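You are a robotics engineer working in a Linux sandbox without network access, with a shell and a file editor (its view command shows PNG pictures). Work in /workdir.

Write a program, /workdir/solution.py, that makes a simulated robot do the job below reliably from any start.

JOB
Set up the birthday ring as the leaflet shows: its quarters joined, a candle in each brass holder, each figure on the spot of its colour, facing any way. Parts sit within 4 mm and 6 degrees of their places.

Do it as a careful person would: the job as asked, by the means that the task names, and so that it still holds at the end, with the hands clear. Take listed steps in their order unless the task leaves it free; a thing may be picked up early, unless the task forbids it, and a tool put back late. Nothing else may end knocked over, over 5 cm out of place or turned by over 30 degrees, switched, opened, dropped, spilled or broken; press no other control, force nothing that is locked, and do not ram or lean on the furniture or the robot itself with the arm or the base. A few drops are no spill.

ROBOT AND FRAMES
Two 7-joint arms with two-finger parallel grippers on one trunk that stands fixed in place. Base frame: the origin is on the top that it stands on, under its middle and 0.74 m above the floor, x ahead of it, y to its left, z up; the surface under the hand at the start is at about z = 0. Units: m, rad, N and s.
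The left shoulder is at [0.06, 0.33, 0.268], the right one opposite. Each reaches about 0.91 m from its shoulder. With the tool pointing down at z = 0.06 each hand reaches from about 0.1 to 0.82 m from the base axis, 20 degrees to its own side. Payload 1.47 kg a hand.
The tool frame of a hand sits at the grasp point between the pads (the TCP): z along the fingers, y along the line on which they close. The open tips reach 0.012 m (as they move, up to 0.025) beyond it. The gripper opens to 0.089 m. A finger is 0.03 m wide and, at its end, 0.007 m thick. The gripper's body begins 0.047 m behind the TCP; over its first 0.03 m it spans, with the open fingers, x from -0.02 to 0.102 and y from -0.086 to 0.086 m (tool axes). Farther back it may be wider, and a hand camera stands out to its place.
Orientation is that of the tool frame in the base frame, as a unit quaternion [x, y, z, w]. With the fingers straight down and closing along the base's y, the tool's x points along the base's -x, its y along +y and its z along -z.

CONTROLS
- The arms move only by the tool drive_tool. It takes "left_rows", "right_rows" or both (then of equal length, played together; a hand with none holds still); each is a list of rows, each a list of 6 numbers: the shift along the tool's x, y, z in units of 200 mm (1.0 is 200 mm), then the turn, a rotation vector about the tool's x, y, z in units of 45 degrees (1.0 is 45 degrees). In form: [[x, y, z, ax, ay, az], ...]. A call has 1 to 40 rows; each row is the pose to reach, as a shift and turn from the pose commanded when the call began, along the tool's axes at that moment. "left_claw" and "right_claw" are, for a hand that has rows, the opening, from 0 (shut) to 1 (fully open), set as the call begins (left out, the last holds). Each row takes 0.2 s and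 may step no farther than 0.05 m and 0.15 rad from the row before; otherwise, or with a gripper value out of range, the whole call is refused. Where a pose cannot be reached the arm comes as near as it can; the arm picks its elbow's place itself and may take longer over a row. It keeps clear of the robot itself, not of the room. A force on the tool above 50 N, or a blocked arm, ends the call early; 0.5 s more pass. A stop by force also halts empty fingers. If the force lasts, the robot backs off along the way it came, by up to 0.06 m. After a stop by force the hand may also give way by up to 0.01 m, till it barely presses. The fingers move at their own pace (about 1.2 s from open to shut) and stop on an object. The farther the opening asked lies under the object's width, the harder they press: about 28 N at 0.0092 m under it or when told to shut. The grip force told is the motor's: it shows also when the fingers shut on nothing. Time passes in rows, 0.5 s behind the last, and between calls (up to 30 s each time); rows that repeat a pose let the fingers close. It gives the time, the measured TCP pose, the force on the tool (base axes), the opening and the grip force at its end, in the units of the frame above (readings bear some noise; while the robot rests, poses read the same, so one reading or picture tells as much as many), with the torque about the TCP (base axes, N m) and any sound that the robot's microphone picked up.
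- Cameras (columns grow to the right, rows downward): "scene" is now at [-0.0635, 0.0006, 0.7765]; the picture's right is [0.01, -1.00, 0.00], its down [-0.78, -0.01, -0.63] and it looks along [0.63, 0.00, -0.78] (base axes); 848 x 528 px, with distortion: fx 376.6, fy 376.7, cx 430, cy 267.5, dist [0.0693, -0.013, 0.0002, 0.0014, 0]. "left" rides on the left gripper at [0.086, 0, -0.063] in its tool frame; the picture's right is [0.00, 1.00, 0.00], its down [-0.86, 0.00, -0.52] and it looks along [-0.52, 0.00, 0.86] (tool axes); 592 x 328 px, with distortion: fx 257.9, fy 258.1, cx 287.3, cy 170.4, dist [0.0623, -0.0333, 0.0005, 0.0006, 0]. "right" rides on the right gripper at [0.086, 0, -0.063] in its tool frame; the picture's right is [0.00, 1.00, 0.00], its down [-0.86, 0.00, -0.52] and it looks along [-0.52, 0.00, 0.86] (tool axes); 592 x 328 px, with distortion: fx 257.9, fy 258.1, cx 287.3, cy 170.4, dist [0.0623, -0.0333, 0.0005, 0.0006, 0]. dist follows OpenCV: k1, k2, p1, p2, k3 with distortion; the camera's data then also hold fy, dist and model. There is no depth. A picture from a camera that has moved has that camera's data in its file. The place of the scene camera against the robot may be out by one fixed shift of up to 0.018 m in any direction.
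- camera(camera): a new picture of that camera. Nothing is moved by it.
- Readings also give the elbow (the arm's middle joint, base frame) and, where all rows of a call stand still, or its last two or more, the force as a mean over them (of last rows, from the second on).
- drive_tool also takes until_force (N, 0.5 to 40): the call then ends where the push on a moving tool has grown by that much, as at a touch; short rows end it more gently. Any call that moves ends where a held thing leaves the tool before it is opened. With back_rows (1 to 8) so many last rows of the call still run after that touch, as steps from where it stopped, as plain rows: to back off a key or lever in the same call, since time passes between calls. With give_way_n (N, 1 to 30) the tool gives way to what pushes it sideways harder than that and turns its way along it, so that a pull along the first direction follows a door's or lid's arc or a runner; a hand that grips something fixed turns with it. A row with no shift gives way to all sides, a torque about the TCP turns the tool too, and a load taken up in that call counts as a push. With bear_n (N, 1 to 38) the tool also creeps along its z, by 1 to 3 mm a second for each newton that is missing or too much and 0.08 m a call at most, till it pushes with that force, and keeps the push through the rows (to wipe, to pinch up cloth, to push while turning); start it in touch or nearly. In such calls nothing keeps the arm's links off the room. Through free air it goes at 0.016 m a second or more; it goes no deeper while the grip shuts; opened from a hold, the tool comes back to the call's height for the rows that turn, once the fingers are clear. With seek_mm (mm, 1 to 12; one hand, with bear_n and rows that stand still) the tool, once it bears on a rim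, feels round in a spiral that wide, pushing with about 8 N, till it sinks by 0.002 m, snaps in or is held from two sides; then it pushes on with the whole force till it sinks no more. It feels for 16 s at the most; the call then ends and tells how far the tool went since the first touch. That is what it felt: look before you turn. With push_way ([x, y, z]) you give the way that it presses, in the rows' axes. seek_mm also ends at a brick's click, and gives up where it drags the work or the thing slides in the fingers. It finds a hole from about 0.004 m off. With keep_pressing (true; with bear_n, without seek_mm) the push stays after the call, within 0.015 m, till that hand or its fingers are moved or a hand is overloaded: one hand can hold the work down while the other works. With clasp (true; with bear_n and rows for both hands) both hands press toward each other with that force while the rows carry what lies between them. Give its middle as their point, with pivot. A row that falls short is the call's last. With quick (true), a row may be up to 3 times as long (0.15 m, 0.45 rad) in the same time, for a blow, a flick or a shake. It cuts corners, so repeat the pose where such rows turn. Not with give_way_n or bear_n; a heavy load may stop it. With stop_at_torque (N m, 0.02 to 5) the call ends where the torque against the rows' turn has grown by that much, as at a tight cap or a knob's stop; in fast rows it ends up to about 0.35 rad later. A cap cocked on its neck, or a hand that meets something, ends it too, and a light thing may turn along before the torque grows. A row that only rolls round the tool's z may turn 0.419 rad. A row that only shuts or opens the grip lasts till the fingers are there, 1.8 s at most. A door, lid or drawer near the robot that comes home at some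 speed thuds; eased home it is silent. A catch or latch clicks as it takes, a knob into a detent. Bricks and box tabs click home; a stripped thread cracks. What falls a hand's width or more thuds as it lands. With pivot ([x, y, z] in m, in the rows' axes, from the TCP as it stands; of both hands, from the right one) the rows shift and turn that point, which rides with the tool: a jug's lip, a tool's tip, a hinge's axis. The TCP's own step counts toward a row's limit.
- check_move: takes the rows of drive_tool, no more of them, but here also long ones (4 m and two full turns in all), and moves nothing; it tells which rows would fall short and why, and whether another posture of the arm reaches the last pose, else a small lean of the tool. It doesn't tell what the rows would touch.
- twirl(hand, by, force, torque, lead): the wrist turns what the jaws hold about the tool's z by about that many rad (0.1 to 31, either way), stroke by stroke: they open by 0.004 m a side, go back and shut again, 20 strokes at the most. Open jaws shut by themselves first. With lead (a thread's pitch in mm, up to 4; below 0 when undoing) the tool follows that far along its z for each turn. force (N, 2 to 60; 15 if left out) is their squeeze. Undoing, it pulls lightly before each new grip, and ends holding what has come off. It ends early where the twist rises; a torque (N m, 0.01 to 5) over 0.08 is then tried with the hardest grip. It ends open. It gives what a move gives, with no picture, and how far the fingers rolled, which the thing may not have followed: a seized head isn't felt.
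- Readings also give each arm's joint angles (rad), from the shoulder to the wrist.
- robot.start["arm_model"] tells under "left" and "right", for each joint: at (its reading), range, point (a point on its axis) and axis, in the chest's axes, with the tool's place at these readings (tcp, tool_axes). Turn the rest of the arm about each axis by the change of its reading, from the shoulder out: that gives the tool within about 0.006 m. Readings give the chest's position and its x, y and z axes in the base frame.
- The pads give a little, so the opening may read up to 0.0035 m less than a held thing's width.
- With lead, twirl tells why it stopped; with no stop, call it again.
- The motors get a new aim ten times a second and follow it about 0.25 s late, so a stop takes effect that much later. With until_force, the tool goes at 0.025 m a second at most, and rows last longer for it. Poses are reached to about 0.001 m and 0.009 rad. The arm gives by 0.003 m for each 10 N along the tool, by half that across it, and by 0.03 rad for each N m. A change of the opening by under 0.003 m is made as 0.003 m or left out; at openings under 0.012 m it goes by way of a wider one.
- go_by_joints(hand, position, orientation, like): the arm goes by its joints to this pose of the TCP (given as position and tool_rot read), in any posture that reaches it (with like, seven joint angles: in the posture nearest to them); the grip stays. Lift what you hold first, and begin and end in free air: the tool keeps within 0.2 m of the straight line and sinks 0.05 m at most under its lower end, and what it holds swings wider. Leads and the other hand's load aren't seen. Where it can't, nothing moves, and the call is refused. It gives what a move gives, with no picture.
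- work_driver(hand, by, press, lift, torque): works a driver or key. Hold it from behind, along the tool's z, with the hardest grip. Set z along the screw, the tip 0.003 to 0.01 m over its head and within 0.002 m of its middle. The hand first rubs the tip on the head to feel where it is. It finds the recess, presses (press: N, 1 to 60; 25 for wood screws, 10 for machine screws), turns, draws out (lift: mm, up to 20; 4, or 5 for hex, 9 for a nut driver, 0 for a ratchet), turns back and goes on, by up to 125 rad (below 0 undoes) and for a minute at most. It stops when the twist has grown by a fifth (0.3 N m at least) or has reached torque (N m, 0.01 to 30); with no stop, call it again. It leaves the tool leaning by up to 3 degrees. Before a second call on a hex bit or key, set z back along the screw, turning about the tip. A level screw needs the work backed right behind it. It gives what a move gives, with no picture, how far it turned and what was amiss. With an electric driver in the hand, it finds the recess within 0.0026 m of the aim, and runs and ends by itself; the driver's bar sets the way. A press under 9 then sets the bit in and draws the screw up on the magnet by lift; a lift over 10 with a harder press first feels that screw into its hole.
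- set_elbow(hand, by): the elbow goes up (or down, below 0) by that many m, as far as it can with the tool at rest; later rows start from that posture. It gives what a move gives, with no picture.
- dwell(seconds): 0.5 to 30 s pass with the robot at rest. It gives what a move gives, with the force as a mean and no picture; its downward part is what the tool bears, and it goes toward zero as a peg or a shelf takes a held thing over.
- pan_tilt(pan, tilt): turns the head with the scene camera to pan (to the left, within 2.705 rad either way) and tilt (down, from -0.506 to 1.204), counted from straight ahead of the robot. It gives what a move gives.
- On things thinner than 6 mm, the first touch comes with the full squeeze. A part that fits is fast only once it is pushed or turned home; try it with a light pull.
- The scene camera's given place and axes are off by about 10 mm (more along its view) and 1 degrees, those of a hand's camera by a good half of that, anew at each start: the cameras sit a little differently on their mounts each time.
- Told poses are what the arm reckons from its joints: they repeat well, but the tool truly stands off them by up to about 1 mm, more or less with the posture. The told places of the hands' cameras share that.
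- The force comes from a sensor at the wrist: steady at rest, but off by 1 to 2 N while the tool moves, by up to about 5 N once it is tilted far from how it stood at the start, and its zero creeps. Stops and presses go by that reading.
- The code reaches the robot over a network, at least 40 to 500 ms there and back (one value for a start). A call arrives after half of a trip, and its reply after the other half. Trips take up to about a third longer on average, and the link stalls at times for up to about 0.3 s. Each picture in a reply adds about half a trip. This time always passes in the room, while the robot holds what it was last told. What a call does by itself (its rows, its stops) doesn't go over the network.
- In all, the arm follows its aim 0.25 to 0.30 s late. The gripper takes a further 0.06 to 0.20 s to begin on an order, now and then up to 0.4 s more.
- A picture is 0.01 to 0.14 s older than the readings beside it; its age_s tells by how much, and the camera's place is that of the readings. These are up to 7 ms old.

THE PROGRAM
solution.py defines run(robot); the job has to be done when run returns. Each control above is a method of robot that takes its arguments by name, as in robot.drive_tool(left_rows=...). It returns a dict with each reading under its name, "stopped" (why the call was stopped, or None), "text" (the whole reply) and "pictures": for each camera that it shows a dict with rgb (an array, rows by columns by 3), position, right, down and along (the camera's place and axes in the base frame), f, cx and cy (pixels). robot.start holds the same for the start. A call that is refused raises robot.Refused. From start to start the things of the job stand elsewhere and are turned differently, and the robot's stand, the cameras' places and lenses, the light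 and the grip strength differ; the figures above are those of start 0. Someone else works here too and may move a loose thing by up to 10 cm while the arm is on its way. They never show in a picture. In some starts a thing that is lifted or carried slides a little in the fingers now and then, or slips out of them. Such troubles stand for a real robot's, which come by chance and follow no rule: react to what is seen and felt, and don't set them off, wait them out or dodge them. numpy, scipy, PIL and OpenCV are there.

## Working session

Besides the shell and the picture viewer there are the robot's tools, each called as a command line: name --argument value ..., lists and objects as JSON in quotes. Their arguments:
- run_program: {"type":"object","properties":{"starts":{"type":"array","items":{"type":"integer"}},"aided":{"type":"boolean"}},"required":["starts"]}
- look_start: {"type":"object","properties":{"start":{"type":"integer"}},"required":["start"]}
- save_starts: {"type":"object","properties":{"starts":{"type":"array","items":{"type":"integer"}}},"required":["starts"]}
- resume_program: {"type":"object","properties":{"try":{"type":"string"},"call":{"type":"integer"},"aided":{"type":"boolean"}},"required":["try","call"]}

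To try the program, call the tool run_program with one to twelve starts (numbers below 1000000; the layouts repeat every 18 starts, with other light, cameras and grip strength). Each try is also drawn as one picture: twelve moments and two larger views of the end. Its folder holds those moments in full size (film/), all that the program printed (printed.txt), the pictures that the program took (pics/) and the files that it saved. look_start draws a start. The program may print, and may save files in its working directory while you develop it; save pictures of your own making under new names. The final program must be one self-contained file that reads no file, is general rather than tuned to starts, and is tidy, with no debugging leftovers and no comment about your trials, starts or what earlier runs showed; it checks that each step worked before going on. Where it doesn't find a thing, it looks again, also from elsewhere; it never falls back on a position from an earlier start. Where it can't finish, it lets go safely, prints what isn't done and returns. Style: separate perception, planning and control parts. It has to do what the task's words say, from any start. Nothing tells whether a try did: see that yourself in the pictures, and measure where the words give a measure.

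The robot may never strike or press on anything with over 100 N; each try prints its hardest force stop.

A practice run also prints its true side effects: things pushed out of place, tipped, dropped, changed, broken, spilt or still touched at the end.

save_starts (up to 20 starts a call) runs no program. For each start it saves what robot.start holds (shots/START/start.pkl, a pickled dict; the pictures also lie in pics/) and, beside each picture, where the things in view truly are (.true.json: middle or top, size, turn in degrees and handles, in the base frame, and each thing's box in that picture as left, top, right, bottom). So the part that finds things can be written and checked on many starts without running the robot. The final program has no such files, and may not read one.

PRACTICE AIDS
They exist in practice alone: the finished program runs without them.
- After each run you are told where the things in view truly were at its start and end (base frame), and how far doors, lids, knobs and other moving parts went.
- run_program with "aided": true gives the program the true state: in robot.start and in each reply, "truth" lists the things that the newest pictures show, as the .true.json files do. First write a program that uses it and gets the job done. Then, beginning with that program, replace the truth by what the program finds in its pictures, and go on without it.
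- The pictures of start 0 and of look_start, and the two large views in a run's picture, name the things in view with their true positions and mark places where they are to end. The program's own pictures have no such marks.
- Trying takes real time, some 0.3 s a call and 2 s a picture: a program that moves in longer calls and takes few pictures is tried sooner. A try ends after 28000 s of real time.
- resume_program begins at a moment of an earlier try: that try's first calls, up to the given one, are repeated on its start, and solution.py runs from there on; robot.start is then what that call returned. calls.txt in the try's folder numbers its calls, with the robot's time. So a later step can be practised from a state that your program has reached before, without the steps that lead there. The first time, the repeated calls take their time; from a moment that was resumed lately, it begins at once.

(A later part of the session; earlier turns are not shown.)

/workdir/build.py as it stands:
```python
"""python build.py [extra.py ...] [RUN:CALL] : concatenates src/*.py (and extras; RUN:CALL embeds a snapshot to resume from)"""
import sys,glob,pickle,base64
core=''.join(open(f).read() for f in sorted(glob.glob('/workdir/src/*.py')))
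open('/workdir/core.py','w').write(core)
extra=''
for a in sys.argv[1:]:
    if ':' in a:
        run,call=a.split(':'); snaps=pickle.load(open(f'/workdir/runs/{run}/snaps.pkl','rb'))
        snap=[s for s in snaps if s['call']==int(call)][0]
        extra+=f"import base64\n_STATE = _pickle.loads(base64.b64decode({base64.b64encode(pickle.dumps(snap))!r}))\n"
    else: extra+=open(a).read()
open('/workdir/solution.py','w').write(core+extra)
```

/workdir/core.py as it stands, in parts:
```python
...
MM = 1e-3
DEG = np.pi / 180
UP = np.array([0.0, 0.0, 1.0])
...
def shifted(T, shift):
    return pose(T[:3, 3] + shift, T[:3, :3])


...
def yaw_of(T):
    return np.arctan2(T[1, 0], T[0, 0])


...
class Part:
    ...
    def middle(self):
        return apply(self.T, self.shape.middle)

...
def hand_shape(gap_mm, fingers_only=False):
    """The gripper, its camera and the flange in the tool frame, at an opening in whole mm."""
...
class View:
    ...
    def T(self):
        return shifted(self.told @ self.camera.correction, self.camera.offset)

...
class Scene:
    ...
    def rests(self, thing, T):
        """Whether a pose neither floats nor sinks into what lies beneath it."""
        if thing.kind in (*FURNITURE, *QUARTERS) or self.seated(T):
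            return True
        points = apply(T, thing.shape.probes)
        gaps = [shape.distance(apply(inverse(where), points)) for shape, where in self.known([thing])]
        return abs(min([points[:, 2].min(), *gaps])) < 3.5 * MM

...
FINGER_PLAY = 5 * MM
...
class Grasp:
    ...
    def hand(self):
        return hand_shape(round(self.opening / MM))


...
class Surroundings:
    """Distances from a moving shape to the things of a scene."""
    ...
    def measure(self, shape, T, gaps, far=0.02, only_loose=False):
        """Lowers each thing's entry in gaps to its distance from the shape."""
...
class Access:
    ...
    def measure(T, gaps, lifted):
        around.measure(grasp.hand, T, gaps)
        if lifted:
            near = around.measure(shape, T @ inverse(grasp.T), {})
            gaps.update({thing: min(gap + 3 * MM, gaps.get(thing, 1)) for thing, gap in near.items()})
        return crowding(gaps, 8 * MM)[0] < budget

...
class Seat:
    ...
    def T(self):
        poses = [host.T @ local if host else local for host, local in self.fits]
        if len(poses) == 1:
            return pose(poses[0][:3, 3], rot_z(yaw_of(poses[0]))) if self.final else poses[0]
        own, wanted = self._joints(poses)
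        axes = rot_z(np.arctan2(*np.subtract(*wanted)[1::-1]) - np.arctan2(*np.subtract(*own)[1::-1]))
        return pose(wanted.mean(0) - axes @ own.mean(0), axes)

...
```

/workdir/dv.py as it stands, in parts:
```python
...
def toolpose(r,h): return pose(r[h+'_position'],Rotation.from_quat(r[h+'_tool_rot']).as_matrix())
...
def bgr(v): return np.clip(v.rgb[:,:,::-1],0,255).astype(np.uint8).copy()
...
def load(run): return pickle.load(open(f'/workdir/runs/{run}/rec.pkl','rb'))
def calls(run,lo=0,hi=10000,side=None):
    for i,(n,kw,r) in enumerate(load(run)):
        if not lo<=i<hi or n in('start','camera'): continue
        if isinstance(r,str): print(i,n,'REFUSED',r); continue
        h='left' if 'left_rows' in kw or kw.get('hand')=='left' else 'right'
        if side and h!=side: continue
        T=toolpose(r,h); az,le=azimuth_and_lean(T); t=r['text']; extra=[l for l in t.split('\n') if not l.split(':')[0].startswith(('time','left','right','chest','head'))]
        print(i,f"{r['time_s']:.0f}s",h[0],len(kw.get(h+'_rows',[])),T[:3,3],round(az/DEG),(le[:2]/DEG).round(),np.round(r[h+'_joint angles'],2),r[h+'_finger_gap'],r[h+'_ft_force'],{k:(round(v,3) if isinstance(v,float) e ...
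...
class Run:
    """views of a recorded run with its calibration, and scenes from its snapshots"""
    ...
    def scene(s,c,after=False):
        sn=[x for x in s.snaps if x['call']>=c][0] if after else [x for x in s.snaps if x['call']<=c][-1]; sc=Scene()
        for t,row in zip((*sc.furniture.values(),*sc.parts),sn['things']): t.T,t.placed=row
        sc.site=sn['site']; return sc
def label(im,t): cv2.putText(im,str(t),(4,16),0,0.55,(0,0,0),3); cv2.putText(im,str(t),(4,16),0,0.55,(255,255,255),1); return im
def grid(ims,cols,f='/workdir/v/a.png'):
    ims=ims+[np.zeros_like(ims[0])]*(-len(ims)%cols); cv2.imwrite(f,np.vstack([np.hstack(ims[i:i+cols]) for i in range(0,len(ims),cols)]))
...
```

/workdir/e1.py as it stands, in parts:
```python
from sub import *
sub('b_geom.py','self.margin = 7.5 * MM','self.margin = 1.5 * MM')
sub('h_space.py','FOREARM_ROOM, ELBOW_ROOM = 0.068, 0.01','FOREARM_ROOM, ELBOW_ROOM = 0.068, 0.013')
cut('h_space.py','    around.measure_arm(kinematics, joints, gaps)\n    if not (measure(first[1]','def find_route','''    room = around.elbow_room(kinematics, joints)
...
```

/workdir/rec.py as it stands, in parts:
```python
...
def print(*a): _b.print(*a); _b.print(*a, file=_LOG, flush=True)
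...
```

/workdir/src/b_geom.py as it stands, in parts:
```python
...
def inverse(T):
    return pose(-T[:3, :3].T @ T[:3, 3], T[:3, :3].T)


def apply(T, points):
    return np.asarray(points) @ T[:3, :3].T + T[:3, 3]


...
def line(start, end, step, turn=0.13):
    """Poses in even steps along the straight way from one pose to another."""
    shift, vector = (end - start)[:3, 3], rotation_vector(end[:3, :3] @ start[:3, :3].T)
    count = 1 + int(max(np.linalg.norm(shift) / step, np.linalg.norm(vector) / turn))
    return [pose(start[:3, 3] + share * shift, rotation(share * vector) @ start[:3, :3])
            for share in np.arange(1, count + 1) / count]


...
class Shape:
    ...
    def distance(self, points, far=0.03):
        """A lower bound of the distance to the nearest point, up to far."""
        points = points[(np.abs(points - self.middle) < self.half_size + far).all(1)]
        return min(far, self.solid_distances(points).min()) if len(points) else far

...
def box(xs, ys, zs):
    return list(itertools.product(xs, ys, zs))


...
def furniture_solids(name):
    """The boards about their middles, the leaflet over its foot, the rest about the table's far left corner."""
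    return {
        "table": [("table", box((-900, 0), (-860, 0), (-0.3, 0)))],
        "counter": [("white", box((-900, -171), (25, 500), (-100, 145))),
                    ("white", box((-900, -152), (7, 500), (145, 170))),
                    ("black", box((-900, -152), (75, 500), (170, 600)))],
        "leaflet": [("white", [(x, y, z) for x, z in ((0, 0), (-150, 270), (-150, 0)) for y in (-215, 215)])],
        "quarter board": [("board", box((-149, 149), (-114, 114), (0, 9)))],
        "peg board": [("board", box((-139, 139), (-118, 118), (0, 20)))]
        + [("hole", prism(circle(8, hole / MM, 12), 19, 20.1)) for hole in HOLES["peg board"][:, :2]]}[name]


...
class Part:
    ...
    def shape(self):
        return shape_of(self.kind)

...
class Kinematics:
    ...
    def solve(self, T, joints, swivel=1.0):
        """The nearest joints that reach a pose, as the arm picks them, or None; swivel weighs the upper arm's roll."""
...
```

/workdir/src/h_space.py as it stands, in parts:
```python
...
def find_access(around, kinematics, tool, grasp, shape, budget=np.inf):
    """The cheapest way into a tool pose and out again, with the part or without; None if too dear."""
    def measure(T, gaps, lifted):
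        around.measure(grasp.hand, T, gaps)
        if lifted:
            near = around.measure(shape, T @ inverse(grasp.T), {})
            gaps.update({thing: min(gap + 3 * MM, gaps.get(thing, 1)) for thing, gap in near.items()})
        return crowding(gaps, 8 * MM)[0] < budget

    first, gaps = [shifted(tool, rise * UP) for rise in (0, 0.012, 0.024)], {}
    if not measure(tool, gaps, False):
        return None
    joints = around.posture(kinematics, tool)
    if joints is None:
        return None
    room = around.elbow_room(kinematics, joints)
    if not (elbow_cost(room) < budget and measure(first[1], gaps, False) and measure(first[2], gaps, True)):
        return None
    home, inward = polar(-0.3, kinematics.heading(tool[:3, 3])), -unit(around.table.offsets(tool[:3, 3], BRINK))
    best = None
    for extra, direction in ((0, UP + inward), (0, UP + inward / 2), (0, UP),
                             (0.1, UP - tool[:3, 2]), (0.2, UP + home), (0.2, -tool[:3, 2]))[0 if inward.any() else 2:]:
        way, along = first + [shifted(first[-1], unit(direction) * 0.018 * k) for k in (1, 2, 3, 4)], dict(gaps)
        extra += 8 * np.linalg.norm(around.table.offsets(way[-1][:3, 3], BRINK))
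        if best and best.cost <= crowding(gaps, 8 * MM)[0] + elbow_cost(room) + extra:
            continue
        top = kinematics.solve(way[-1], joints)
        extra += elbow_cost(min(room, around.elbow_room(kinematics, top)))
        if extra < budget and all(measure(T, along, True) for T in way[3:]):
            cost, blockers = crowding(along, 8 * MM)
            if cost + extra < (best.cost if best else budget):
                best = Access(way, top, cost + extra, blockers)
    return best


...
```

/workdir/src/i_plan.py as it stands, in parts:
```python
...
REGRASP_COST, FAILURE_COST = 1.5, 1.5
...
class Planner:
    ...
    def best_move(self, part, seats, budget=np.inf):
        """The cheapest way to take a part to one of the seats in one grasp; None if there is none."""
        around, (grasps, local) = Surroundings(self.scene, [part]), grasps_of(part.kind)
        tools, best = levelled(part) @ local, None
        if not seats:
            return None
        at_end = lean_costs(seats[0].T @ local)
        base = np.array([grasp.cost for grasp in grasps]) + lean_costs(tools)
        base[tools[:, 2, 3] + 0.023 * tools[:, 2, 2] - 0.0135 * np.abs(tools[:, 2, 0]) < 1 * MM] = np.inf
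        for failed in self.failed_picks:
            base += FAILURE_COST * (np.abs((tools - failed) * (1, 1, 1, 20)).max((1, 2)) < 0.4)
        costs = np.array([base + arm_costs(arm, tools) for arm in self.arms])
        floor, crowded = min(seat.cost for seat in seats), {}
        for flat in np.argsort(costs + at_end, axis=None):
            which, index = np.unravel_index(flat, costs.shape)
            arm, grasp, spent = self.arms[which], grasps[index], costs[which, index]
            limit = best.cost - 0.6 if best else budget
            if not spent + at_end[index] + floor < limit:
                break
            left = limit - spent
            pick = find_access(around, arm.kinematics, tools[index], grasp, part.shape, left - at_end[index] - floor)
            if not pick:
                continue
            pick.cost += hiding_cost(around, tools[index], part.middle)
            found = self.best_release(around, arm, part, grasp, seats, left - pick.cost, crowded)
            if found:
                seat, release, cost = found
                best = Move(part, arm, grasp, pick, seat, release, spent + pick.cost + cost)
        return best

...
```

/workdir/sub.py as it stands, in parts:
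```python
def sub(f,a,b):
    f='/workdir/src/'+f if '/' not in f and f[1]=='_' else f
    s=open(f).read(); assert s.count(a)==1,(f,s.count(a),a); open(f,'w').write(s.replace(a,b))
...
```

```bash
cd /workdir; python - <<'E'
from dv import *
calls('024_start82',183,203)
print()
calls('024_start82',261,300)
E
sed -n '/^\[183\]/,/^\[221\]/p' runs/024_start82/log.txt | cut -c1-220
```

```text
184 347s l 0 [0.3813 0.1404 0.1588] -30 [-0. -1.] [ 0.53 -0.25  0.01  2.52 -0.01  0.85  0.02] 0.0219 [0.1, -0.2, -0.5] {'hand': 'left', 'position': [0.3812296702261476, 0.14041697160501904, 0.1584271867480895], 'like': [0.529, -0.24032497511904324, 0.007, 2.508, -0.005, 0.853, 0.019], 'orientation': [0.966331388436791, -0.2570720335590504, 0.010842309676362613, 0.0002482025789870521]} 
185 349s l 0 [0.5757 0.3857 0.1569] -83 [ 34. -17.] [ 0.08  0.14 -0.    2.2  -0.96  0.77 -0.67] 0.0216 [-0.6, 1.2, -2.2] {'hand': 'left', 'position': [0.5751325923834001, 0.3853808373100757, 0.1563750246375942], 'like': [0.07486149920105205, 0.14385320811323385, 0.006348765732482671, 2.201007943534196, -0.9594132856317863, 0.7704773294204038, -0.664457347990296], 'orientation': [0.7072100319981545, -0.6275723387523893, -0.08227124060561515, -0.31502122665502824]} 
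186 350s l 0 [0.5629 0.3861 0.1086] -85 [ 34. -13.] [ 0.08  0.24 -0.    2.21 -0.96  0.76 -0.66] 0.0216 [-0.6, 0.9, -1.9] {'hand': 'left', 'position': [0.5625906110061838, 0.38633651233276206, 0.10854019398893237], 'like': [0.07486149920105205, 0.2385208875964358, 0.006348765732482671, 2.201007943534196, -0.9594132856317863, 0.7704773294204038, -0.664457347990296], 'orientation': [0.7013921923999006, -0.6414640427122666, -0.11788080920518625, -0.2875360658575318]} 
187 351s l 1 [0.5618 0.387  0.1086] -85 [ 34. -13.] [ 0.08  0.23 -0.01  2.21 -0.96  0.76 -0.66] 0.0308 [-0.6, 0.9, -1.9] {'left_claw': 0.349} 
189 355s l 2 [0.5626 0.4358 0.058 ] -86 [ 33. -13.] [ 0.02  0.35 -0.09  2.22 -1.12  0.59 -0.59] 0.0308 [-1.3, -2.6, -0.6] {'until_force': 4.0} 
191 356s l 1 [0.564  0.4359 0.0542] -86 [ 33. -13.] [ 0.01  0.36 -0.09  2.21 -1.11  0.59 -0.6 ] 0.0308 [0.6, -1.3, -2.6] {'until_force': 4.0} stopped in row 1 (left hand): the force on the tool changed by as much as was asked; the commanded pose now lies on the row's line, as far along as the tool got
192 360s l 3 [0.5632 0.3942 0.1097] -86 [ 33. -13.] [ 0.06  0.23 -0.01  2.22 -0.95  0.73 -0.71] 0.0308 [-0.8, 1.1, -1.9] {'until_force': 10} 
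193 363s l 0 [0.5641 0.3924 0.1494] -113 [ 0. -0.] [-0.17  0.21  0.04  2.02 -0.01  0.91 -2.09] 0.0308 [-0.2, -0.1, -0.5] {'hand': 'left', 'position': [0.5641591284901112, 0.39199803253198023, 0.14883406056179038], 'like': [-0.11990274472834475, 0.21570178194671147, 1.587416545851226e-05, 2.0072067457523097, 1.1721903250688618e-05, 0.9187564845863443, -2.0941508141040717], 'orientation': [-0.5511120542334486, 0.834431245626977, 0.0, 0.0]} 
194 364s l 1 [0.564  0.3924 0.1492] -113 [ 0. -0.] [-0.17  0.21  0.04  2.02 -0.01  0.91 -2.09] 0.0887 [-0.2, -0.1, -0.5] {'left_claw': 1.0} 
196 367s l 0 [0.6333 0.4003 0.1983] -33 [0. 0.] [-0.09  0.39 -0.04  1.62  0.02  1.14 -0.71] 0.0887 [0.0, -0.1, -0.3] {'hand': 'left', 'position': [0.6336540961650937, 0.4003914506588902, 0.1988340605617904], 'like': [-0.120020877691598, 0.3886564371206477, 1.9752950762695414e-05, 1.613036382745638, 1.990828466445771e-05, 1.139812794986153, -0.698002410947364], 'orientation': [0.9585383925057442, -0.28496341886723603, 0.0, 0.0]} 
198 370s l 0 [0.6333 0.4008 0.1983] 47 [-0.  0.] [-0.12  0.39 -0.01  1.62  0.01  1.14  0.69] 0.0887 [-0.3, -0.1, -0.4] {'hand': 'left', 'position': [0.6336540961650937, 0.4003914506588902, 0.1988340605617904], 'like': [-0.12016905442662064, 0.3885218181781466, 1.116595574747512e-05, 1.6132332029969327, 2.3575071652764956e-05, 1.1397507302072443, 0.6981033487485346], 'orientation': [0.917453963956998, 0.3978419585961132, 0.0, 0.0]} 
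200 372s l 0 [0.5144 0.3863 0.1593] 127 [ 0. -0.] [-0.07  0.04 -0.05  2.2   0.    0.9   2.09] 0.0887 [-0.1, -0.3, -0.5] {'hand': 'left', 'position': [0.5145198658651237, 0.3860027338699017, 0.1588340605617904], 'like': [-0.12012866665121288, 0.04711701833844474, -3.180296540962147e-06, 2.1921472870948198, 6.466255468761707e-06, 0.9022892095107432, 2.0943989226288378], 'orientation': [0.4470826293077308, 0.8944926621114822, 0.0, 0.0]} 
202 379s l 0 [0.5205 0.3879 0.1986] 127 [ 1. -5.] [-0.07 -0.05 -0.05  2.21 -0.    0.89  2.09] 0.0887 [0.1, 0.1, -0.7] {'hand': 'left', 'position': [0.5208738203724622, 0.3874713840701915, 0.19803358202275004], 'like': [-0.07, -0.04266810515882319, -0.052, 2.199, 0.0, 0.897, 2.091], 'orientation': [0.4473096820124431, 0.8932890984829432, 0.023495160136168265, 0.037371277200991065]} 

262 486s l 0 [0.5641 0.3876 0.1988] 126 [ 0. -1.] [-0.09  0.14 -0.03  1.97  0.    1.02  2.08] 0.0884 [0.0, -0.2, -0.5] {'hand': 'left', 'position': [0.5646301997153863, 0.3876590235610694, 0.19871243001316627], 'like': [-0.087, 0.14183131138412747, -0.026, 1.957, 0.005, 1.023, 2.086], 'orientation': [0.452985428918971, 0.8914623564983682, 0.005233467434856197, 0.008466342308247516]} 
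263 488s l 0 [0.5627 0.4042 0.189 ] 24 [22. -5.] [-0.06  0.11  0.05  2.08 -0.51  0.92  0.73] 0.0884 [-0.4, 0.2, -1.0] {'hand': 'left', 'position': [0.5627593081295, 0.40438286947505636, 0.1885126760354318], 'like': [0.013861615667528693, 0.11307136782438089, -0.015135658011545263, 2.0742707945490753, -0.5034705996353331, 0.9215832079155657, 0.7290345725779037], 'orientation': [0.9569601452096925, 0.20809621902859268, 0.08647083176729543, -0.18288258353304224]} 
264 491s l 0 [0.5814 0.3825 0.1942] -83 [ 37. -21.] [-0.01  0.08  0.12  2.2  -1.03  0.82 -0.61] 0.0884 [-0.8, 1.1, -2.3] {'hand': 'left', 'position': [0.5818434868281436, 0.3827918741198193, 0.19457064124427978], 'like': [0.11472323133505738, 0.08431142426463431, -0.004271316023090527, 2.1915415890981507, -1.0119411992706664, 0.8201664158311315, -0.6279308548441922], 'orientation': [0.6991606432764714, -0.6162116634908693, -0.07343041031195895, -0.3550571158454139]} 
265 492s l 0 [0.5623 0.3856 0.1095] -86 [ 38. -13.] [ 0.11  0.25 -0.    2.2  -1.02  0.82 -0.62] 0.0884 [-0.6, 0.7, -2.2] {'hand': 'left', 'position': [0.5627778463887678, 0.38501743054774473, 0.10955898030909074], 'like': [0.11472323133505738, 0.25247792201420804, -0.004271316023090527, 2.1915415890981507, -1.0119411992706664, 0.8201664158311315, -0.6279308548441922], 'orientation': [0.6871222949847282, -0.6429699204124472, -0.137536393138447, -0.30908958853736573]} 
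266 494s l 1 [0.5623 0.3854 0.1096] -86 [ 37. -13.] [ 0.11  0.25  0.    2.2  -1.02  0.82 -0.62] 0.0304 [-0.6, 0.9, -2.0] {'left_claw': 0.349} 
268 497s l 2 [0.5622 0.4351 0.0584] -85 [ 37. -13.] [ 0.04  0.36 -0.08  2.2  -1.16  0.66 -0.54] 0.0304 [-0.6, 0.2, -1.8] {'until_force': 4.0} 
270 499s l 1 [0.5642 0.4353 0.0387] -85 [ 36. -13.] [ 0.04  0.42 -0.09  2.18 -1.18  0.63 -0.49] 0.0308 [-0.6, 0.6, -2.0] {'until_force': 4.0} 
271 500s l 2 [0.5641 0.4351 0.0343] -85 [ 36. -13.] [ 0.04  0.43 -0.09  2.18 -1.19  0.62 -0.48] 0.0304 [-0.6, 1.2, -2.0] {'until_force': 4.0} 
272 501s l 1 [0.564  0.4349 0.0342] -85 [ 36. -13.] [ 0.04  0.43 -0.09  2.18 -1.19  0.62 -0.48] 0.0207 [-0.4, 0.6, -1.9] {'left_claw': 0.0} 
274 506s l 3 [0.5645 0.3862 0.1114] -85 [ 36. -13.] [ 0.09  0.25  0.    2.19 -0.99  0.8  -0.64] 0.0207 [-0.6, 1.0, -2.4] {'until_force': 15} 
275 507s l 0 [0.5753 0.3861 0.157 ] -83 [ 35. -17.] [ 0.09  0.15  0.    2.2  -0.99  0.79 -0.63] 0.0207 [-0.4, 0.8, -2.8] {'hand': 'left', 'position': [0.5756942490219241, 0.3855280534945174, 0.156319998749431], 'like': [0.093, 0.15469227101089802, 0.002, 2.192, -0.986, 0.799, -0.635], 'orientation': [0.7048961225345591, -0.6233919305405385, -0.0919639910796856, -0.3256479413682507]} 
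276 509s l 0 [0.5404 0.2635 0.1197] 8 [7. 4.] [ 0.16  0.25  0.03  2.04 -0.15  0.95  0.41] 0.0207 [0.1, 0.0, -1.2] {'hand': 'left', 'position': [0.5404261830673472, 0.26305698824394447, 0.1200488869678505], 'like': [0.16865611218509047, 0.24723549986337318, 0.015594664190072752, 2.0402789009392386, -0.14100103642762707, 0.9444866047626952, 0.4076226532237255], 'orientation': [0.9952690491918695, 0.06770273588636819, -0.02747599729043521, -0.06403849504094083]} 
277 511s l 0 [0.5307 0.0748 0.1574] 90 [-34.  12.] [0.2  0.34 0.07 1.9  0.7  1.08 1.45] 0.0207 [0.5, -0.4, 1.0] {'hand': 'left', 'position': [0.5309379267812406, 0.07476231003166925, 0.15716660449573652], 'like': [0.24431222437018096, 0.3397787287158483, 0.029189328380145506, 1.8885578018784772, 0.7039979271447458, 1.0899732095253902, 1.4502453064474512], 'orientation': [0.6731579960024692, 0.6729464821858077, -0.27822185682324463, 0.12881747908382699]} 
278 512s l 0 [0.5251 0.0765 0.1298] 91 [-33.  15.] [0.25 0.39 0.03 1.89 0.7  1.09 1.44] 0.0207 [0.0, -0.6, 0.9] {'hand': 'left', 'position': [0.5247024774188811, 0.07628732152813456, 0.12966917585963753], 'like': [0.24431222437018096, 0.39303351054982333, 0.029189328380145506, 1.8885578018784772, 0.7039979271447458, 1.0899732095253902, 1.4502453064474512], 'orientation': [0.666553122380608, 0.6778221889743534, -0.29123485983773395, 0.10698724967945394]} 
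279 516s l 3 [0.5242 0.0768 0.0488] 91 [-33.  15.] [0.24 0.54 0.05 1.91 0.76 0.95 1.33] 0.0207 [0.6, -0.6, 1.0] {'until_force': 4.0} 
281 519s l 1 [0.5241 0.0767 0.0782] 91 [-33.  15.] [0.24 0.48 0.04 1.92 0.74 1.   1.37] 0.0207 [0.5, -1.0, 1.0] {'until_force': 10} 
282 520s l 0 [0.5436 0.0724 0.1537] 88 [-34.   8.] [0.24 0.33 0.04 1.92 0.74 0.99 1.37] 0.0207 [0.4, -0.4, 0.5] {'hand': 'left', 'position': [0.5437873848337048, 0.07183070843928263, 0.1531732995052917], 'like': [0.243, 0.335410687324042, 0.042, 1.916, 0.742, 0.995, 1.372], 'orientation': [0.6840616272555418, 0.6630819083572719, -0.2545816164332761, 0.16604298690399155]} 
283 522s l 0 [0.5109 0.1277 0.1185] -17 [ 9. -4.] [ 0.46  0.23  0.02  2.09 -0.22  0.84  0.33] 0.0207 [0.0, 0.1, -1.3] {'hand': 'left', 'position': [0.5109622336685744, 0.1272007974670846, 0.1184745031516345], 'like': [0.5057259613847103, 0.23225792504996914, -0.025944019533443503, 2.084130060217022, -0.20578401916336375, 0.8466063414200876, 0.32052682729289717], 'orientation': [0.9857496745743842, -0.14802627155862874, 0.020942595120847833, -0.07711815424756295]} 
284 525s l 0 [0.5193 0.0811 0.1566] -133 [ 16. -40.] [ 0.73  0.12 -0.05  2.26 -1.17  0.7  -0.72] 0.0207 [-0.3, 2.0, -3.1] {'hand': 'left', 'position': [0.5200128167288942, 0.08088326612908339, 0.15696541163047525], 'like': [0.7684519227694206, 0.1291051627758963, -0.093888039066887, 2.252260120434044, -1.1535680383267275, 0.6982126828401752, -0.730946345414206], 'orientation': [-0.3744656199165447, 0.8505261790956309, -0.013496418994909271, 0.36905089736758323]} 
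285 526s l 0 [0.5158 0.0863 0.129 ] -134 [ 18. -38.] [ 0.72  0.18 -0.05  2.26 -1.17  0.7  -0.72] 0.0207 [-0.2, 2.2, -2.6] {'hand': 'left', 'position': [0.5153789990423949, 0.08561627396797483, 0.12933614318561337], 'like': [0.7684519227694206, 0.1841998114268146, -0.093888039066887, 2.252260120434044, -1.1535680383267275, 0.6982126828401752, -0.730946345414206], 'orientation': [-0.36747894828215794, 0.8577117042695275, 0.01032538356982898, 0.3594207024958879]} 
286 529s l 3 [0.515  0.086  0.0485] -134 [ 18. -38.] [ 0.73  0.38 -0.07  2.22 -1.36  0.63 -0.48] 0.0207 [-0.4, 2.1, -2.4] {'until_force': 4.0} 
288 531s l 3 [0.5176 0.0864 0.0368] -134 [ 17. -38.] [ 0.72  0.42 -0.08  2.21 -1.38  0.61 -0.45] 0.0207 [-0.4, 1.9, -2.9] {'until_force': 4.0} 
289 532s l 5 [0.5177 0.086  0.0347] -134 [ 17. -38.] [ 0.72  0.42 -0.08  2.21 -1.39  0.61 -0.45] 0.0207 [-0.4, 2.3, -2.7] {'until_force': 4.0} stopped in row 4 (left hand): the force on the tool changed by as much as was asked; the commanded pose now lies on the row's line, as far along as the tool got
290 533s l 1 [0.517  0.086  0.0347] -134 [ 17. -38.] [ 0.72  0.42 -0.08  2.21 -1.39  0.61 -0.44] 0.0313 [-0.4, 2.0, -2.2] {'left_claw': 0.349} 
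291 537s l 3 [0.5166 0.086  0.1127] -134 [ 17. -38.] [ 0.7   0.22 -0.04  2.26 -1.21  0.68 -0.67] 0.0313 [-0.5, 2.1, -2.3] {'until_force': 10} 
293 540s l 0 [0.5249 0.0766 0.1486] -149 [-0.  0.] [ 0.46  0.28  0.04  1.92 -0.01  0.94 -2.09] 0.0313 [0.0, -0.2, -0.6] {'hand': 'left', 'position': [0.5247024774188811, 0.07628732152813456, 0.14883406056179038], 'like': [0.5003076953428364, 0.2830808585161285, 1.794353703147228e-05, 1.9140475213527264, 1.713326015112364e-05, 0.9446277100094561, -2.0941642294862683], 'orientation': [-0.27018505638740925, 0.9628084104872228, 0.0, 0.0]} 
294 542s l 1 [0.5245 0.0763 0.1486] -149 [-0.  0.] [ 0.46  0.28  0.04  1.92 -0.01  0.94 -2.09] 0.0884 [-0.1, -0.2, -0.6] {'left_claw': 1.0} 
296 544s l 0 [0.5245 0.0765 0.1488] -69 [-0. -0.] [ 0.52  0.28 -0.02  1.93  0.01  0.94 -0.71] 0.0884 [0.2, -0.3, -0.6] {'hand': 'left', 'position': [0.5247024774188811, 0.07628732152813456, 0.14883406056179038], 'like': [0.5002127906591401, 0.28333188857471847, 1.2429189664609819e-05, 1.9136906928472202, 1.7791283610570433e-05, 0.9447318801108506, -0.6980011842879482], 'orientation': [0.8258550778225409, -0.5638824260736676, 0.0, 0.0]} 
298 547s l 0 [0.5242 0.0766 0.1496] 11 [ 0. -0.] [ 0.5   0.27 -0.    1.93 -0.    0.94  0.7 ] 0.0884 [0.0, -0.1, -0.5] {'hand': 'left', 'position': [0.5247024774188811, 0.07628732152813456, 0.14883406056179038], 'like': [0.5000533523595955, 0.2832138929834929, 3.1404037032686878e-06, 1.9138584258899773, 1.882606231800449e-05, 0.944682881066083, 0.6980936360216489], 'orientation': [0.9950983299876879, 0.09889041235486103, 0.0, 0.0]} 
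[183]     refit fish (-0.1 0.1 -0.0)(0.2 -0.2 -0.2) 0.91
[183] MOVE holder l c9.1 (g1.2 p1.6 r0.2) w21 [0.564 0.436 0.035] az-85 lean36 -> [0.526 0.075 0.035] az91 lean36 tilt77 t=341
[186]     sweep l 3/3 9.4s [ 0.08  0.24 -0.    2.21 -0.96  0.76 -0.66] (0.3 -0.2 0.1)(-0.2 -0.1 -0.2) 
[188]     refit holder (0.5 -0.3 -0.0)(-0.8 0.2 -0.9) 0.82
[190]     refit holder (0.1 1.0 -0.0)(-0.5 -0.1 0.1) 0.80
Trouble: the fingers met something beside the holder.
[193]     sweep l 1/1 2.7s [-0.17  0.21  0.04  2.02 -0.01  0.91 -2.09] (-0.1 0.4 0.6)(0.1 -0.1 -0.0) 
[196]     sweep l 1/1 2.6s [-0.09  0.39 -0.04  1.62  0.02  1.14 -0.71] (-0.4 -0.1 -0.5)(0.0 0.1 0.1) 
[198]     sweep l 1/1 2.5s [-0.12  0.39 -0.01  1.62  0.01  1.14  0.69] (-0.4 0.4 -0.5)(-0.3 0.0 0.1) 
[200]     sweep l 1/1 2.7s [-0.07  0.04 -0.05  2.2   0.    0.9   2.09] (-0.1 0.3 0.5)(0.2 -0.1 -0.1) 
[201]     refit star (0.1 0.1 0.4)(0.0 0.6 -0.2) 0.81
[201]     refit lighthouse (0.1 -0.1 0.5)(-0.8 -0.1 -0.2) 0.72
[201]     refit holder (0.1 -0.1 0.1)(-0.4 0.1 -0.0) 0.82
[201]     refit holder (-0.5 -0.7 0.0)(2.7 0.2 -0.2) 0.77
[201] MOVE holder l c10.6 (g1.2 p1.6 r0.2) w21 [0.564 0.436 0.035] az-86 lean38 -> [0.526 0.075 0.035] az91 lean36 tilt77 t=372
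[205]     sweep l 3/4 12.1s [ 0.04  0.24  0.05  2.21 -1.01  0.78 -0.64] (-0.6 0.3 0.1)(0.1 -0.1 0.1) 
[207]     refit holder (0.1 -1.0 -0.1)(-0.8 -0.3 0.8) 0.82
[209]     refit holder (0.5 0.5 -0.2)(-0.8 -0.1 0.0) 0.78
Trouble: the fingers met something beside the holder.
[212]     sweep l 1/1 2.8s [-0.19  0.21  0.08  2.02 -0.02  0.92 -2.08] (-0.5 0.1 -0.1)(0.0 0.0 -0.0) 
[215]     sweep l 1/1 2.6s [-0.1   0.39 -0.02  1.62  0.01  1.14 -0.71] (-0.1 0.7 -0.0)(-0.1 0.0 0.0) 
[218]     sweep l 3/2 3.5s [-0.08  0.05 -0.04  2.2   0.    0.9   0.7 ] (0.1 0.2 0.3)(0.2 0.2 -0.1) 
[220]     sweep l 1/1 2.6s [-0.05  0.05 -0.07  2.2   0.    0.9   2.09] (-0.1 0.3 0.2)(0.1 0.1 0.1) 
[221]     refit star (0.1 -0.2 0.3)(-0.4 0.3 0.2) 0.81
```

```bash
cd /workdir; python - <<'E'
from dv import *
R=Run('024_start82'); sc=R.scene(183)
for c in (187,189,191,268,270,271):
    r=R.log[c][2]; T=shifted(toolpose(r,'left'),R.cams['left'].offset)
    g=Surroundings(sc).measure(hand_shape(31),T,{})
    print(c,T[:3,3],{k.kind:round(v*1000,1) for k,v in g.items() if v<0.015}, r['left_ft_force'], r['left_moment'])
for p in sc.parts:
    if p.middle[1]>0.2: print(p.kind,p.middle,round(yaw_of(p.T)/DEG))
grid([label(bgr(R[c]),c) for c in (188,190,267,269)],2)
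E
```

```text
187 [0.5632 0.3861 0.1098] {} [-0.6, 0.9, -1.9] [0.01, -0.12, -0.08]
189 [0.564  0.4349 0.0592] {'star': np.float64(14.8), 'lighthouse': np.float64(9.8), 'holder': np.float64(8.7), 'counter': np.float64(3.4)} [-1.3, -2.6, -0.6] [0.01, -0.1, -0.06]
191 [0.5654 0.435  0.0554] {'lighthouse': np.float64(9.0), 'holder': np.float64(5.5), 'counter': np.float64(2.6)} [0.6, -1.3, -2.6] [-0.04, -0.14, -0.06]
268 [0.5636 0.4342 0.0596] {'star': np.float64(14.2), 'lighthouse': np.float64(8.4), 'holder': np.float64(8.5), 'counter': np.float64(3.5)} [-0.6, 0.2, -1.8] [0.08, -0.13, -0.06]
270 [0.5656 0.4344 0.0399] {'star': np.float64(13.3), 'lighthouse': np.float64(6.8), 'holder': np.float64(2.1), 'table': np.float64(7.2), 'counter': np.float64(3.3), 'peg board': np.float64(10.1)} [-0.6, 0.6, -2.0] [0.06, -0.15, -0.08]
271 [0.5655 0.4342 0.0355] {'star': np.float64(12.8), 'lighthouse': np.float64(7.5), 'holder': np.float64(3.3), 'table': np.float64(2.8), 'counter': np.float64(3.5), 'peg board': np.float64(5.7)} [-0.6, 1.2, -2.0] [0.0, -0.14, -0.09]
star [0.5229 0.3149 0.0391] 90
tree [0.7147 0.3849 0.0355] 178
lighthouse [0.5968 0.315  0.0436] -89
four [0.5229 0.2534 0.0416] -90
heart [0.7114 0.3104 0.0303] 90
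holder [0.6708 0.2528 0.0206] 175
holder [0.6377 0.4135 0.0147] -87
holder [0.5704 0.4321 0.0103] -178
candle [0.4489 0.2529 0.05  ] 108
candle [0.4491 0.377  0.0497] -73
candle [0.4489 0.3149 0.0499] -9
```

View /workdir/v/a.png

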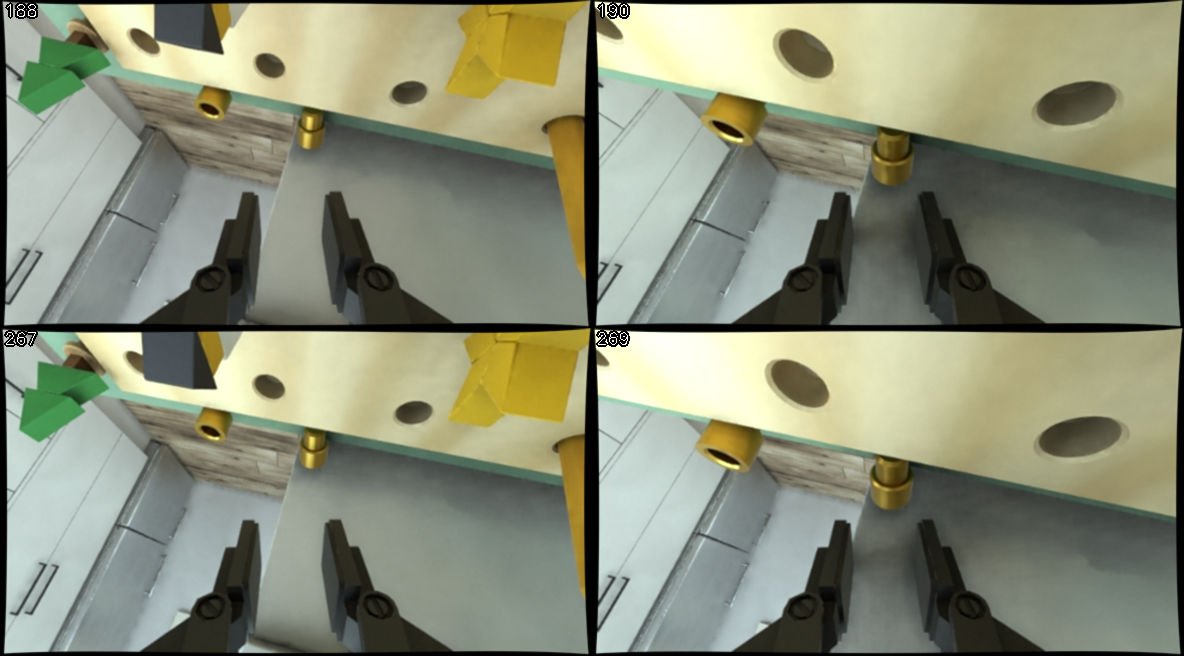

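```bash
cd /workdir; python - <<'E'
from dv import *
import os
for d in sorted(glob.glob('runs/0[12][0-9]_start*')):
    if not os.path.exists(d+'/snaps.pkl'): continue
    sn=pickle.load(open(d+'/snaps.pkl','rb'))
    if not sn: continue
    T=sn[0]['things'][0][0]; print(os.path.basename(d),int(d.split('start')[1])%18,T[:2,3],round(yaw_of(T)/DEG,2),'edge y at x=.57: %.4f'%(T[1,3]+(0.57-T[0,3])*np.tan(yaw_of(T))))
E
```

```text
011_start14 14 [0.7588 0.4388] 0.05 edge y at x=.57: 0.4386
011_start17 17 [0.7587 0.4399] -0.02 edge y at x=.57: 0.4400
013_start19 1 [0.7088 0.4389] -0.04 edge y at x=.57: 0.4390
013_start22 4 [0.7589 0.4412] 0.06 edge y at x=.57: 0.4410
013_start23 5 [0.7596 0.4398] -0.05 edge y at x=.57: 0.4399
013_start24 6 [0.7595 0.4381] 0.01 edge y at x=.57: 0.4381
013_start28 10 [0.7584 0.4407] 0.06 edge y at x=.57: 0.4405
013_start31 13 [0.7585 0.4402] 0.04 edge y at x=.57: 0.4401
014_start25 7 [0.7591 0.4394] 0.0 edge y at x=.57: 0.4394
014_start27 9 [0.7597 0.4395] -0.07 edge y at x=.57: 0.4397
014_start30 12 [0.7074 0.4391] 0.05 edge y at x=.57: 0.4390
014_start34 16 [0.7598 0.4381] 0.01 edge y at x=.57: 0.4381
014_start40 4 [0.7594 0.4384] 0.03 edge y at x=.57: 0.4383
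014_start46 10 [0.7596 0.4402] 0.02 edge y at x=.57: 0.4401
016_start38 2 [0.759  0.4399] 0.05 edge y at x=.57: 0.4398
016_start52 16 [0.7595 0.4402] -0.0 edge y at x=.57: 0.4402
019_start54 0 [0.7593 0.4407] 0.03 edge y at x=.57: 0.4406
022_start52 16 [0.759  0.4401] 0.06 edge y at x=.57: 0.4398
022_start57 3 [0.7605 0.4393] -0.04 edge y at x=.57: 0.4395
022_start62 8 [0.7595 0.4387] 0.04 edge y at x=.57: 0.4386
022_start65 11 [0.7582 0.4403] 0.02 edge y at x=.57: 0.4403
022_start68 14 [0.7597 0.4413] 0.02 edge y at x=.57: 0.4412
022_start69 15 [0.7592 0.4394] 0.05 edge y at x=.57: 0.4393
023_start62 8 [0.7595 0.4387] 0.04 edge y at x=.57: 0.4386
024_start70 16 [0.7594 0.4394] 0.01 edge y at x=.57: 0.4393
024_start79 7 [0.7583 0.4385] 0.04 edge y at x=.57: 0.4383
024_start80 8 [0.7597 0.4412] 0.02 edge y at x=.57: 0.4411
024_start81 9 [0.7579 0.4387] 0.06 edge y at x=.57: 0.4385
024_start82 10 [0.7588 0.4387] 0.03 edge y at x=.57: 0.4387
024_start85 13 [0.7589 0.441 ] -0.01 edge y at x=.57: 0.4410
```

```bash
cd /workdir; cat sub.py; python - <<'E'
from sub import *
sub('b_geom.py','box((-900, -171), (25, 500), (-100, 145))','box((-900, -171), (20, 500), (-100, 145))')
sub('b_geom.py','box((-900, -152), (7, 500), (145, 170))','box((-900, -152), (3, 500), (145, 170))')
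sub('h_space.py','''    first, gaps = [shifted(tool, rise * UP) for rise in (0, 0.012, 0.024)], {}
''','''    def play(T):
        """The room between the empty hand and the part where that rests."""
        return grasp.hand.distance(apply(inverse(T) @ tool @ inverse(grasp.T), shape.probes))

    first, gaps = [shifted(tool, rise * UP) for rise in (0, 0.012, 0.024)], {}
''')
sub('h_space.py','''        top = kinematics.solve(way[-1], joints)
''','''        if min(map(play, line(way[2], way[-1], 6 * MM))) < min(play(way[2]), FINGER_PLAY) - 0.5 * MM:
            continue
        top = kinematics.solve(way[-1], joints)
''')
sub('i_plan.py','''        for failed in self.failed_picks:
            base += FAILURE_COST * (np.abs((tools - failed) * (1, 1, 1, 20)).max((1, 2)) < 0.4)
''','''        base += FAILURE_COST * sum(np.abs((tools - failed) * (1, 1, 1, 20)).max((1, 2)) < 0.4
                                   for failed in self.failed_picks) ** 2
''')
E
python build.py rec.py; time bash t_planall.sh
```

```text
def sub(f,a,b):
    f='/workdir/src/'+f if '/' not in f and f[1]=='_' else f
    s=open(f).read(); assert s.count(a)==1,(f,s.count(a),a); open(f,'w').write(s.replace(a,b))
def cut(f,start,end,new):
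    f='/workdir/src/'+f; s=open(f).read(); a=s.index(start); b=s.index(end,a) if end else len(s); open(f,'w').write(s[:a]+new+s[b:])
== start 0 site [.5018 .0022] 30
 moves 21 12s {1: 38, 3: 4} 
== start 1 site [.4567 .0157] 30
 boat r c7.1 (g2.4 p.1 r.0) w40 [.532 .092 .028] az100 lean55 -> [.62 .061 .036] az-90 lean40 tilt0 out 1 1 .2+.0s
 heart r c7.7 (g2.9 p.9 r.0) w38 [.449 .093 .029] az67 lean46 -> [.626 -.081 .056] az-75 lean50 tilt0 out[-21. -48. 74.] pick-roll.80 3 3 .1+.6s
 moves 22 5s {1: 42, 3: 2} 
== start 2 site [.4913 -.0013] 0
 house r c7.6 (g2.9 p.1 r.0) w37 [.495 .086 .029] az60 lean47 -> [.64 .078 .049] az-90 lean50 tilt0 out pick-roll.88 1 1 .0+.1s
 moves 21 3s {1: 42} 
== start 3 site [.4978 -.0118] 60
 moves 20 2s {1: 40} 
== start 4 site [.4798 -.0018] 0
 holder l c5.8 (g.0 p.6 r.0) w21 [.666 .438 .032] az88 lean6 -> [.587 .1 .031] az-0 lean3 tilt77 out[-. -51. 75.] 1 1 6.1+.0s
 moves 22 10s {1: 44} 
== start 5 site [.4838 .0002] 15
 moves 21 6s {1: 41, 3: 1} 
== start 6 site [.4863 .0002] 0
 boat r c6.7 (g2.4 p.1 r.4) w40 [.471 .11 .029] az90 lean45 -> [.55 -.243 .042] az60 lean50 tilt0 out 1 1 .0+.0s
 moves 22 4s {1: 43, 3: 1} 
== start 7 site [.4738 -.0008] 0
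 holder l c9.1 (g.0 p2.9 r.2) w21 [.721 .388 .03] az1 lean21 -> [.54 -.02 .03] az-0 lean23 tilt77 out[-43. -27. 75.] 1 1 4.9+.0s
 moves 22 10s {1: 43, 3: 1} 
== start 8 site [.4503 .0267] 45
 heart l c11.4 (g2.9 p.1 r.1) w38 [.524 .126 .027] az-79 lean4 -> [.62 .052 .028] az-90 lean5 tilt95 out 1 1 1.5+.0s
 heart r c7.1 (g2.4 p.2 r.0) w38 [.62 .035 .027] az90 lean45 -> [.62 .06 .053] az-90 lean50 tilt0 out 1 1 .1+.0s
 house l c5.5 (g.9 p2.0 r.0) w12 [.474 .405 .051] az-37 lean41 -> [.354 -.018 .057] az-60 lean40 FINAL out[38. -28. 79.] 1 3 .3+.1s
 moves 22 7s {1: 41, 3: 3} 
== start 9 site [.4733 -.0018] 30
 green r c8.6 (g4.0 p2.5 r.1) w52 [.718 -.306 .038] az61 lean27 -> [.501 -.288 .04] az4 lean30 tilt0 out[-51. -. 75.] 1 1 2.4+.1s
 holder l c5.8 (g.6 p2.4 r.1) w21 [.451 .409 .044] az-86 lean39 -> [.383 -.057 .049] az0 lean40 FINAL out 1 3 1.3+.3s
 moves 22 15s {1: 42, 3: 2} 
== start 10 site [.4688 .0052] 0
 holder l c5.4 (g.0 p.1 r.0) w21 [.679 .124 .03] az-93 lean8 -> [.465 .085 .031] az45 lean3 tilt77 out 1 1 11.3+.0s
 house l c6.8 (g2.9 p.1 r.0) w37 [.558 .073 .03] az55 lean46 -> [.609 .081 .049] az-120 lean50 tilt0 out 3 1 5.1+.5s
 holder l c7.2 (g.6 p.6 r.2) w21 [.57 .428 .03] az-86 lean34 -> [.463 .077 .03] az-45 lean33 tilt77 out[. -51. 75.] 1 3 4.6+.1s
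 moves 27 49s {1: 47, 3: 7} 
== start 11 site [.4973 .0047] 0
 moves 22 8s {1: 42, 3: 2} 
== start 12 site [.4728 -.0013] 30
 moves 21 5s {1: 42} 
== start 13 site [.5538 .0287] 120
 holder l c1.3 (g.0 p.2 r.0) w21 [.663 .074 .042] az-21 lean1 -> [.38 .12 .041] az-30 lean0 tilt0 out 1 1 42.2+.0s
 holder l c2.2 (g.6 p1.0 r.3) w21 [.678 .254 .049] az-13 lean9 -> [.614 -.07 .049] az-30 lean10 FINAL out 1 1 15.7+.0s
 moves 22 66s {1: 42, 3: 2} 
== start 14 site [.4908 .0002] 15
 moves 20 3s {1: 39, 3: 1} 
== start 15 site [.4868 -.0053] 15
 fish l c6.6 (g2.9 p2.3 r.2) w40 [.444 .402 .057] az-86 lean20 -> [.454 -.127 .063] az-105 lean20 FINAL out[. -13. 95.] 1 3 .4+.1s
 moves 20 3s {1: 37, 3: 3} 
== start 16 site [.4828 .0002] 0
 house l c1.6 (g1.8 p.3 r.2) w37 [.687 .095 .026] az-70 lean5 -> [.612 .072 .026] az-135 lean5 tilt95 out[-51. -. 75.] 1 1 7.9+.0s
 house l c6.2 (g2.4 p.2 r.0) w37 [.608 .068 .028] az45 lean45 -> [.63 .083 .046] az-120 lean50 tilt0 out 1 1 5.0+.0s
 holder l c9.8 (g1.2 p.9 r.0) w21 [.63 .429 .033] az92 lean53 -> [.38 -.077 .033] az-90 lean53 tilt77 out[. -51. 75.] 1 3 4.8+.2s
 moves 24 23s {1: 46, 3: 2} 
== start 17 site [.4963 -.0008] 30
 moves 20 2s {1: 39, 3: 1} 
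real	2m54.366s
user	3m52.663s
sys	0m0.185s
```

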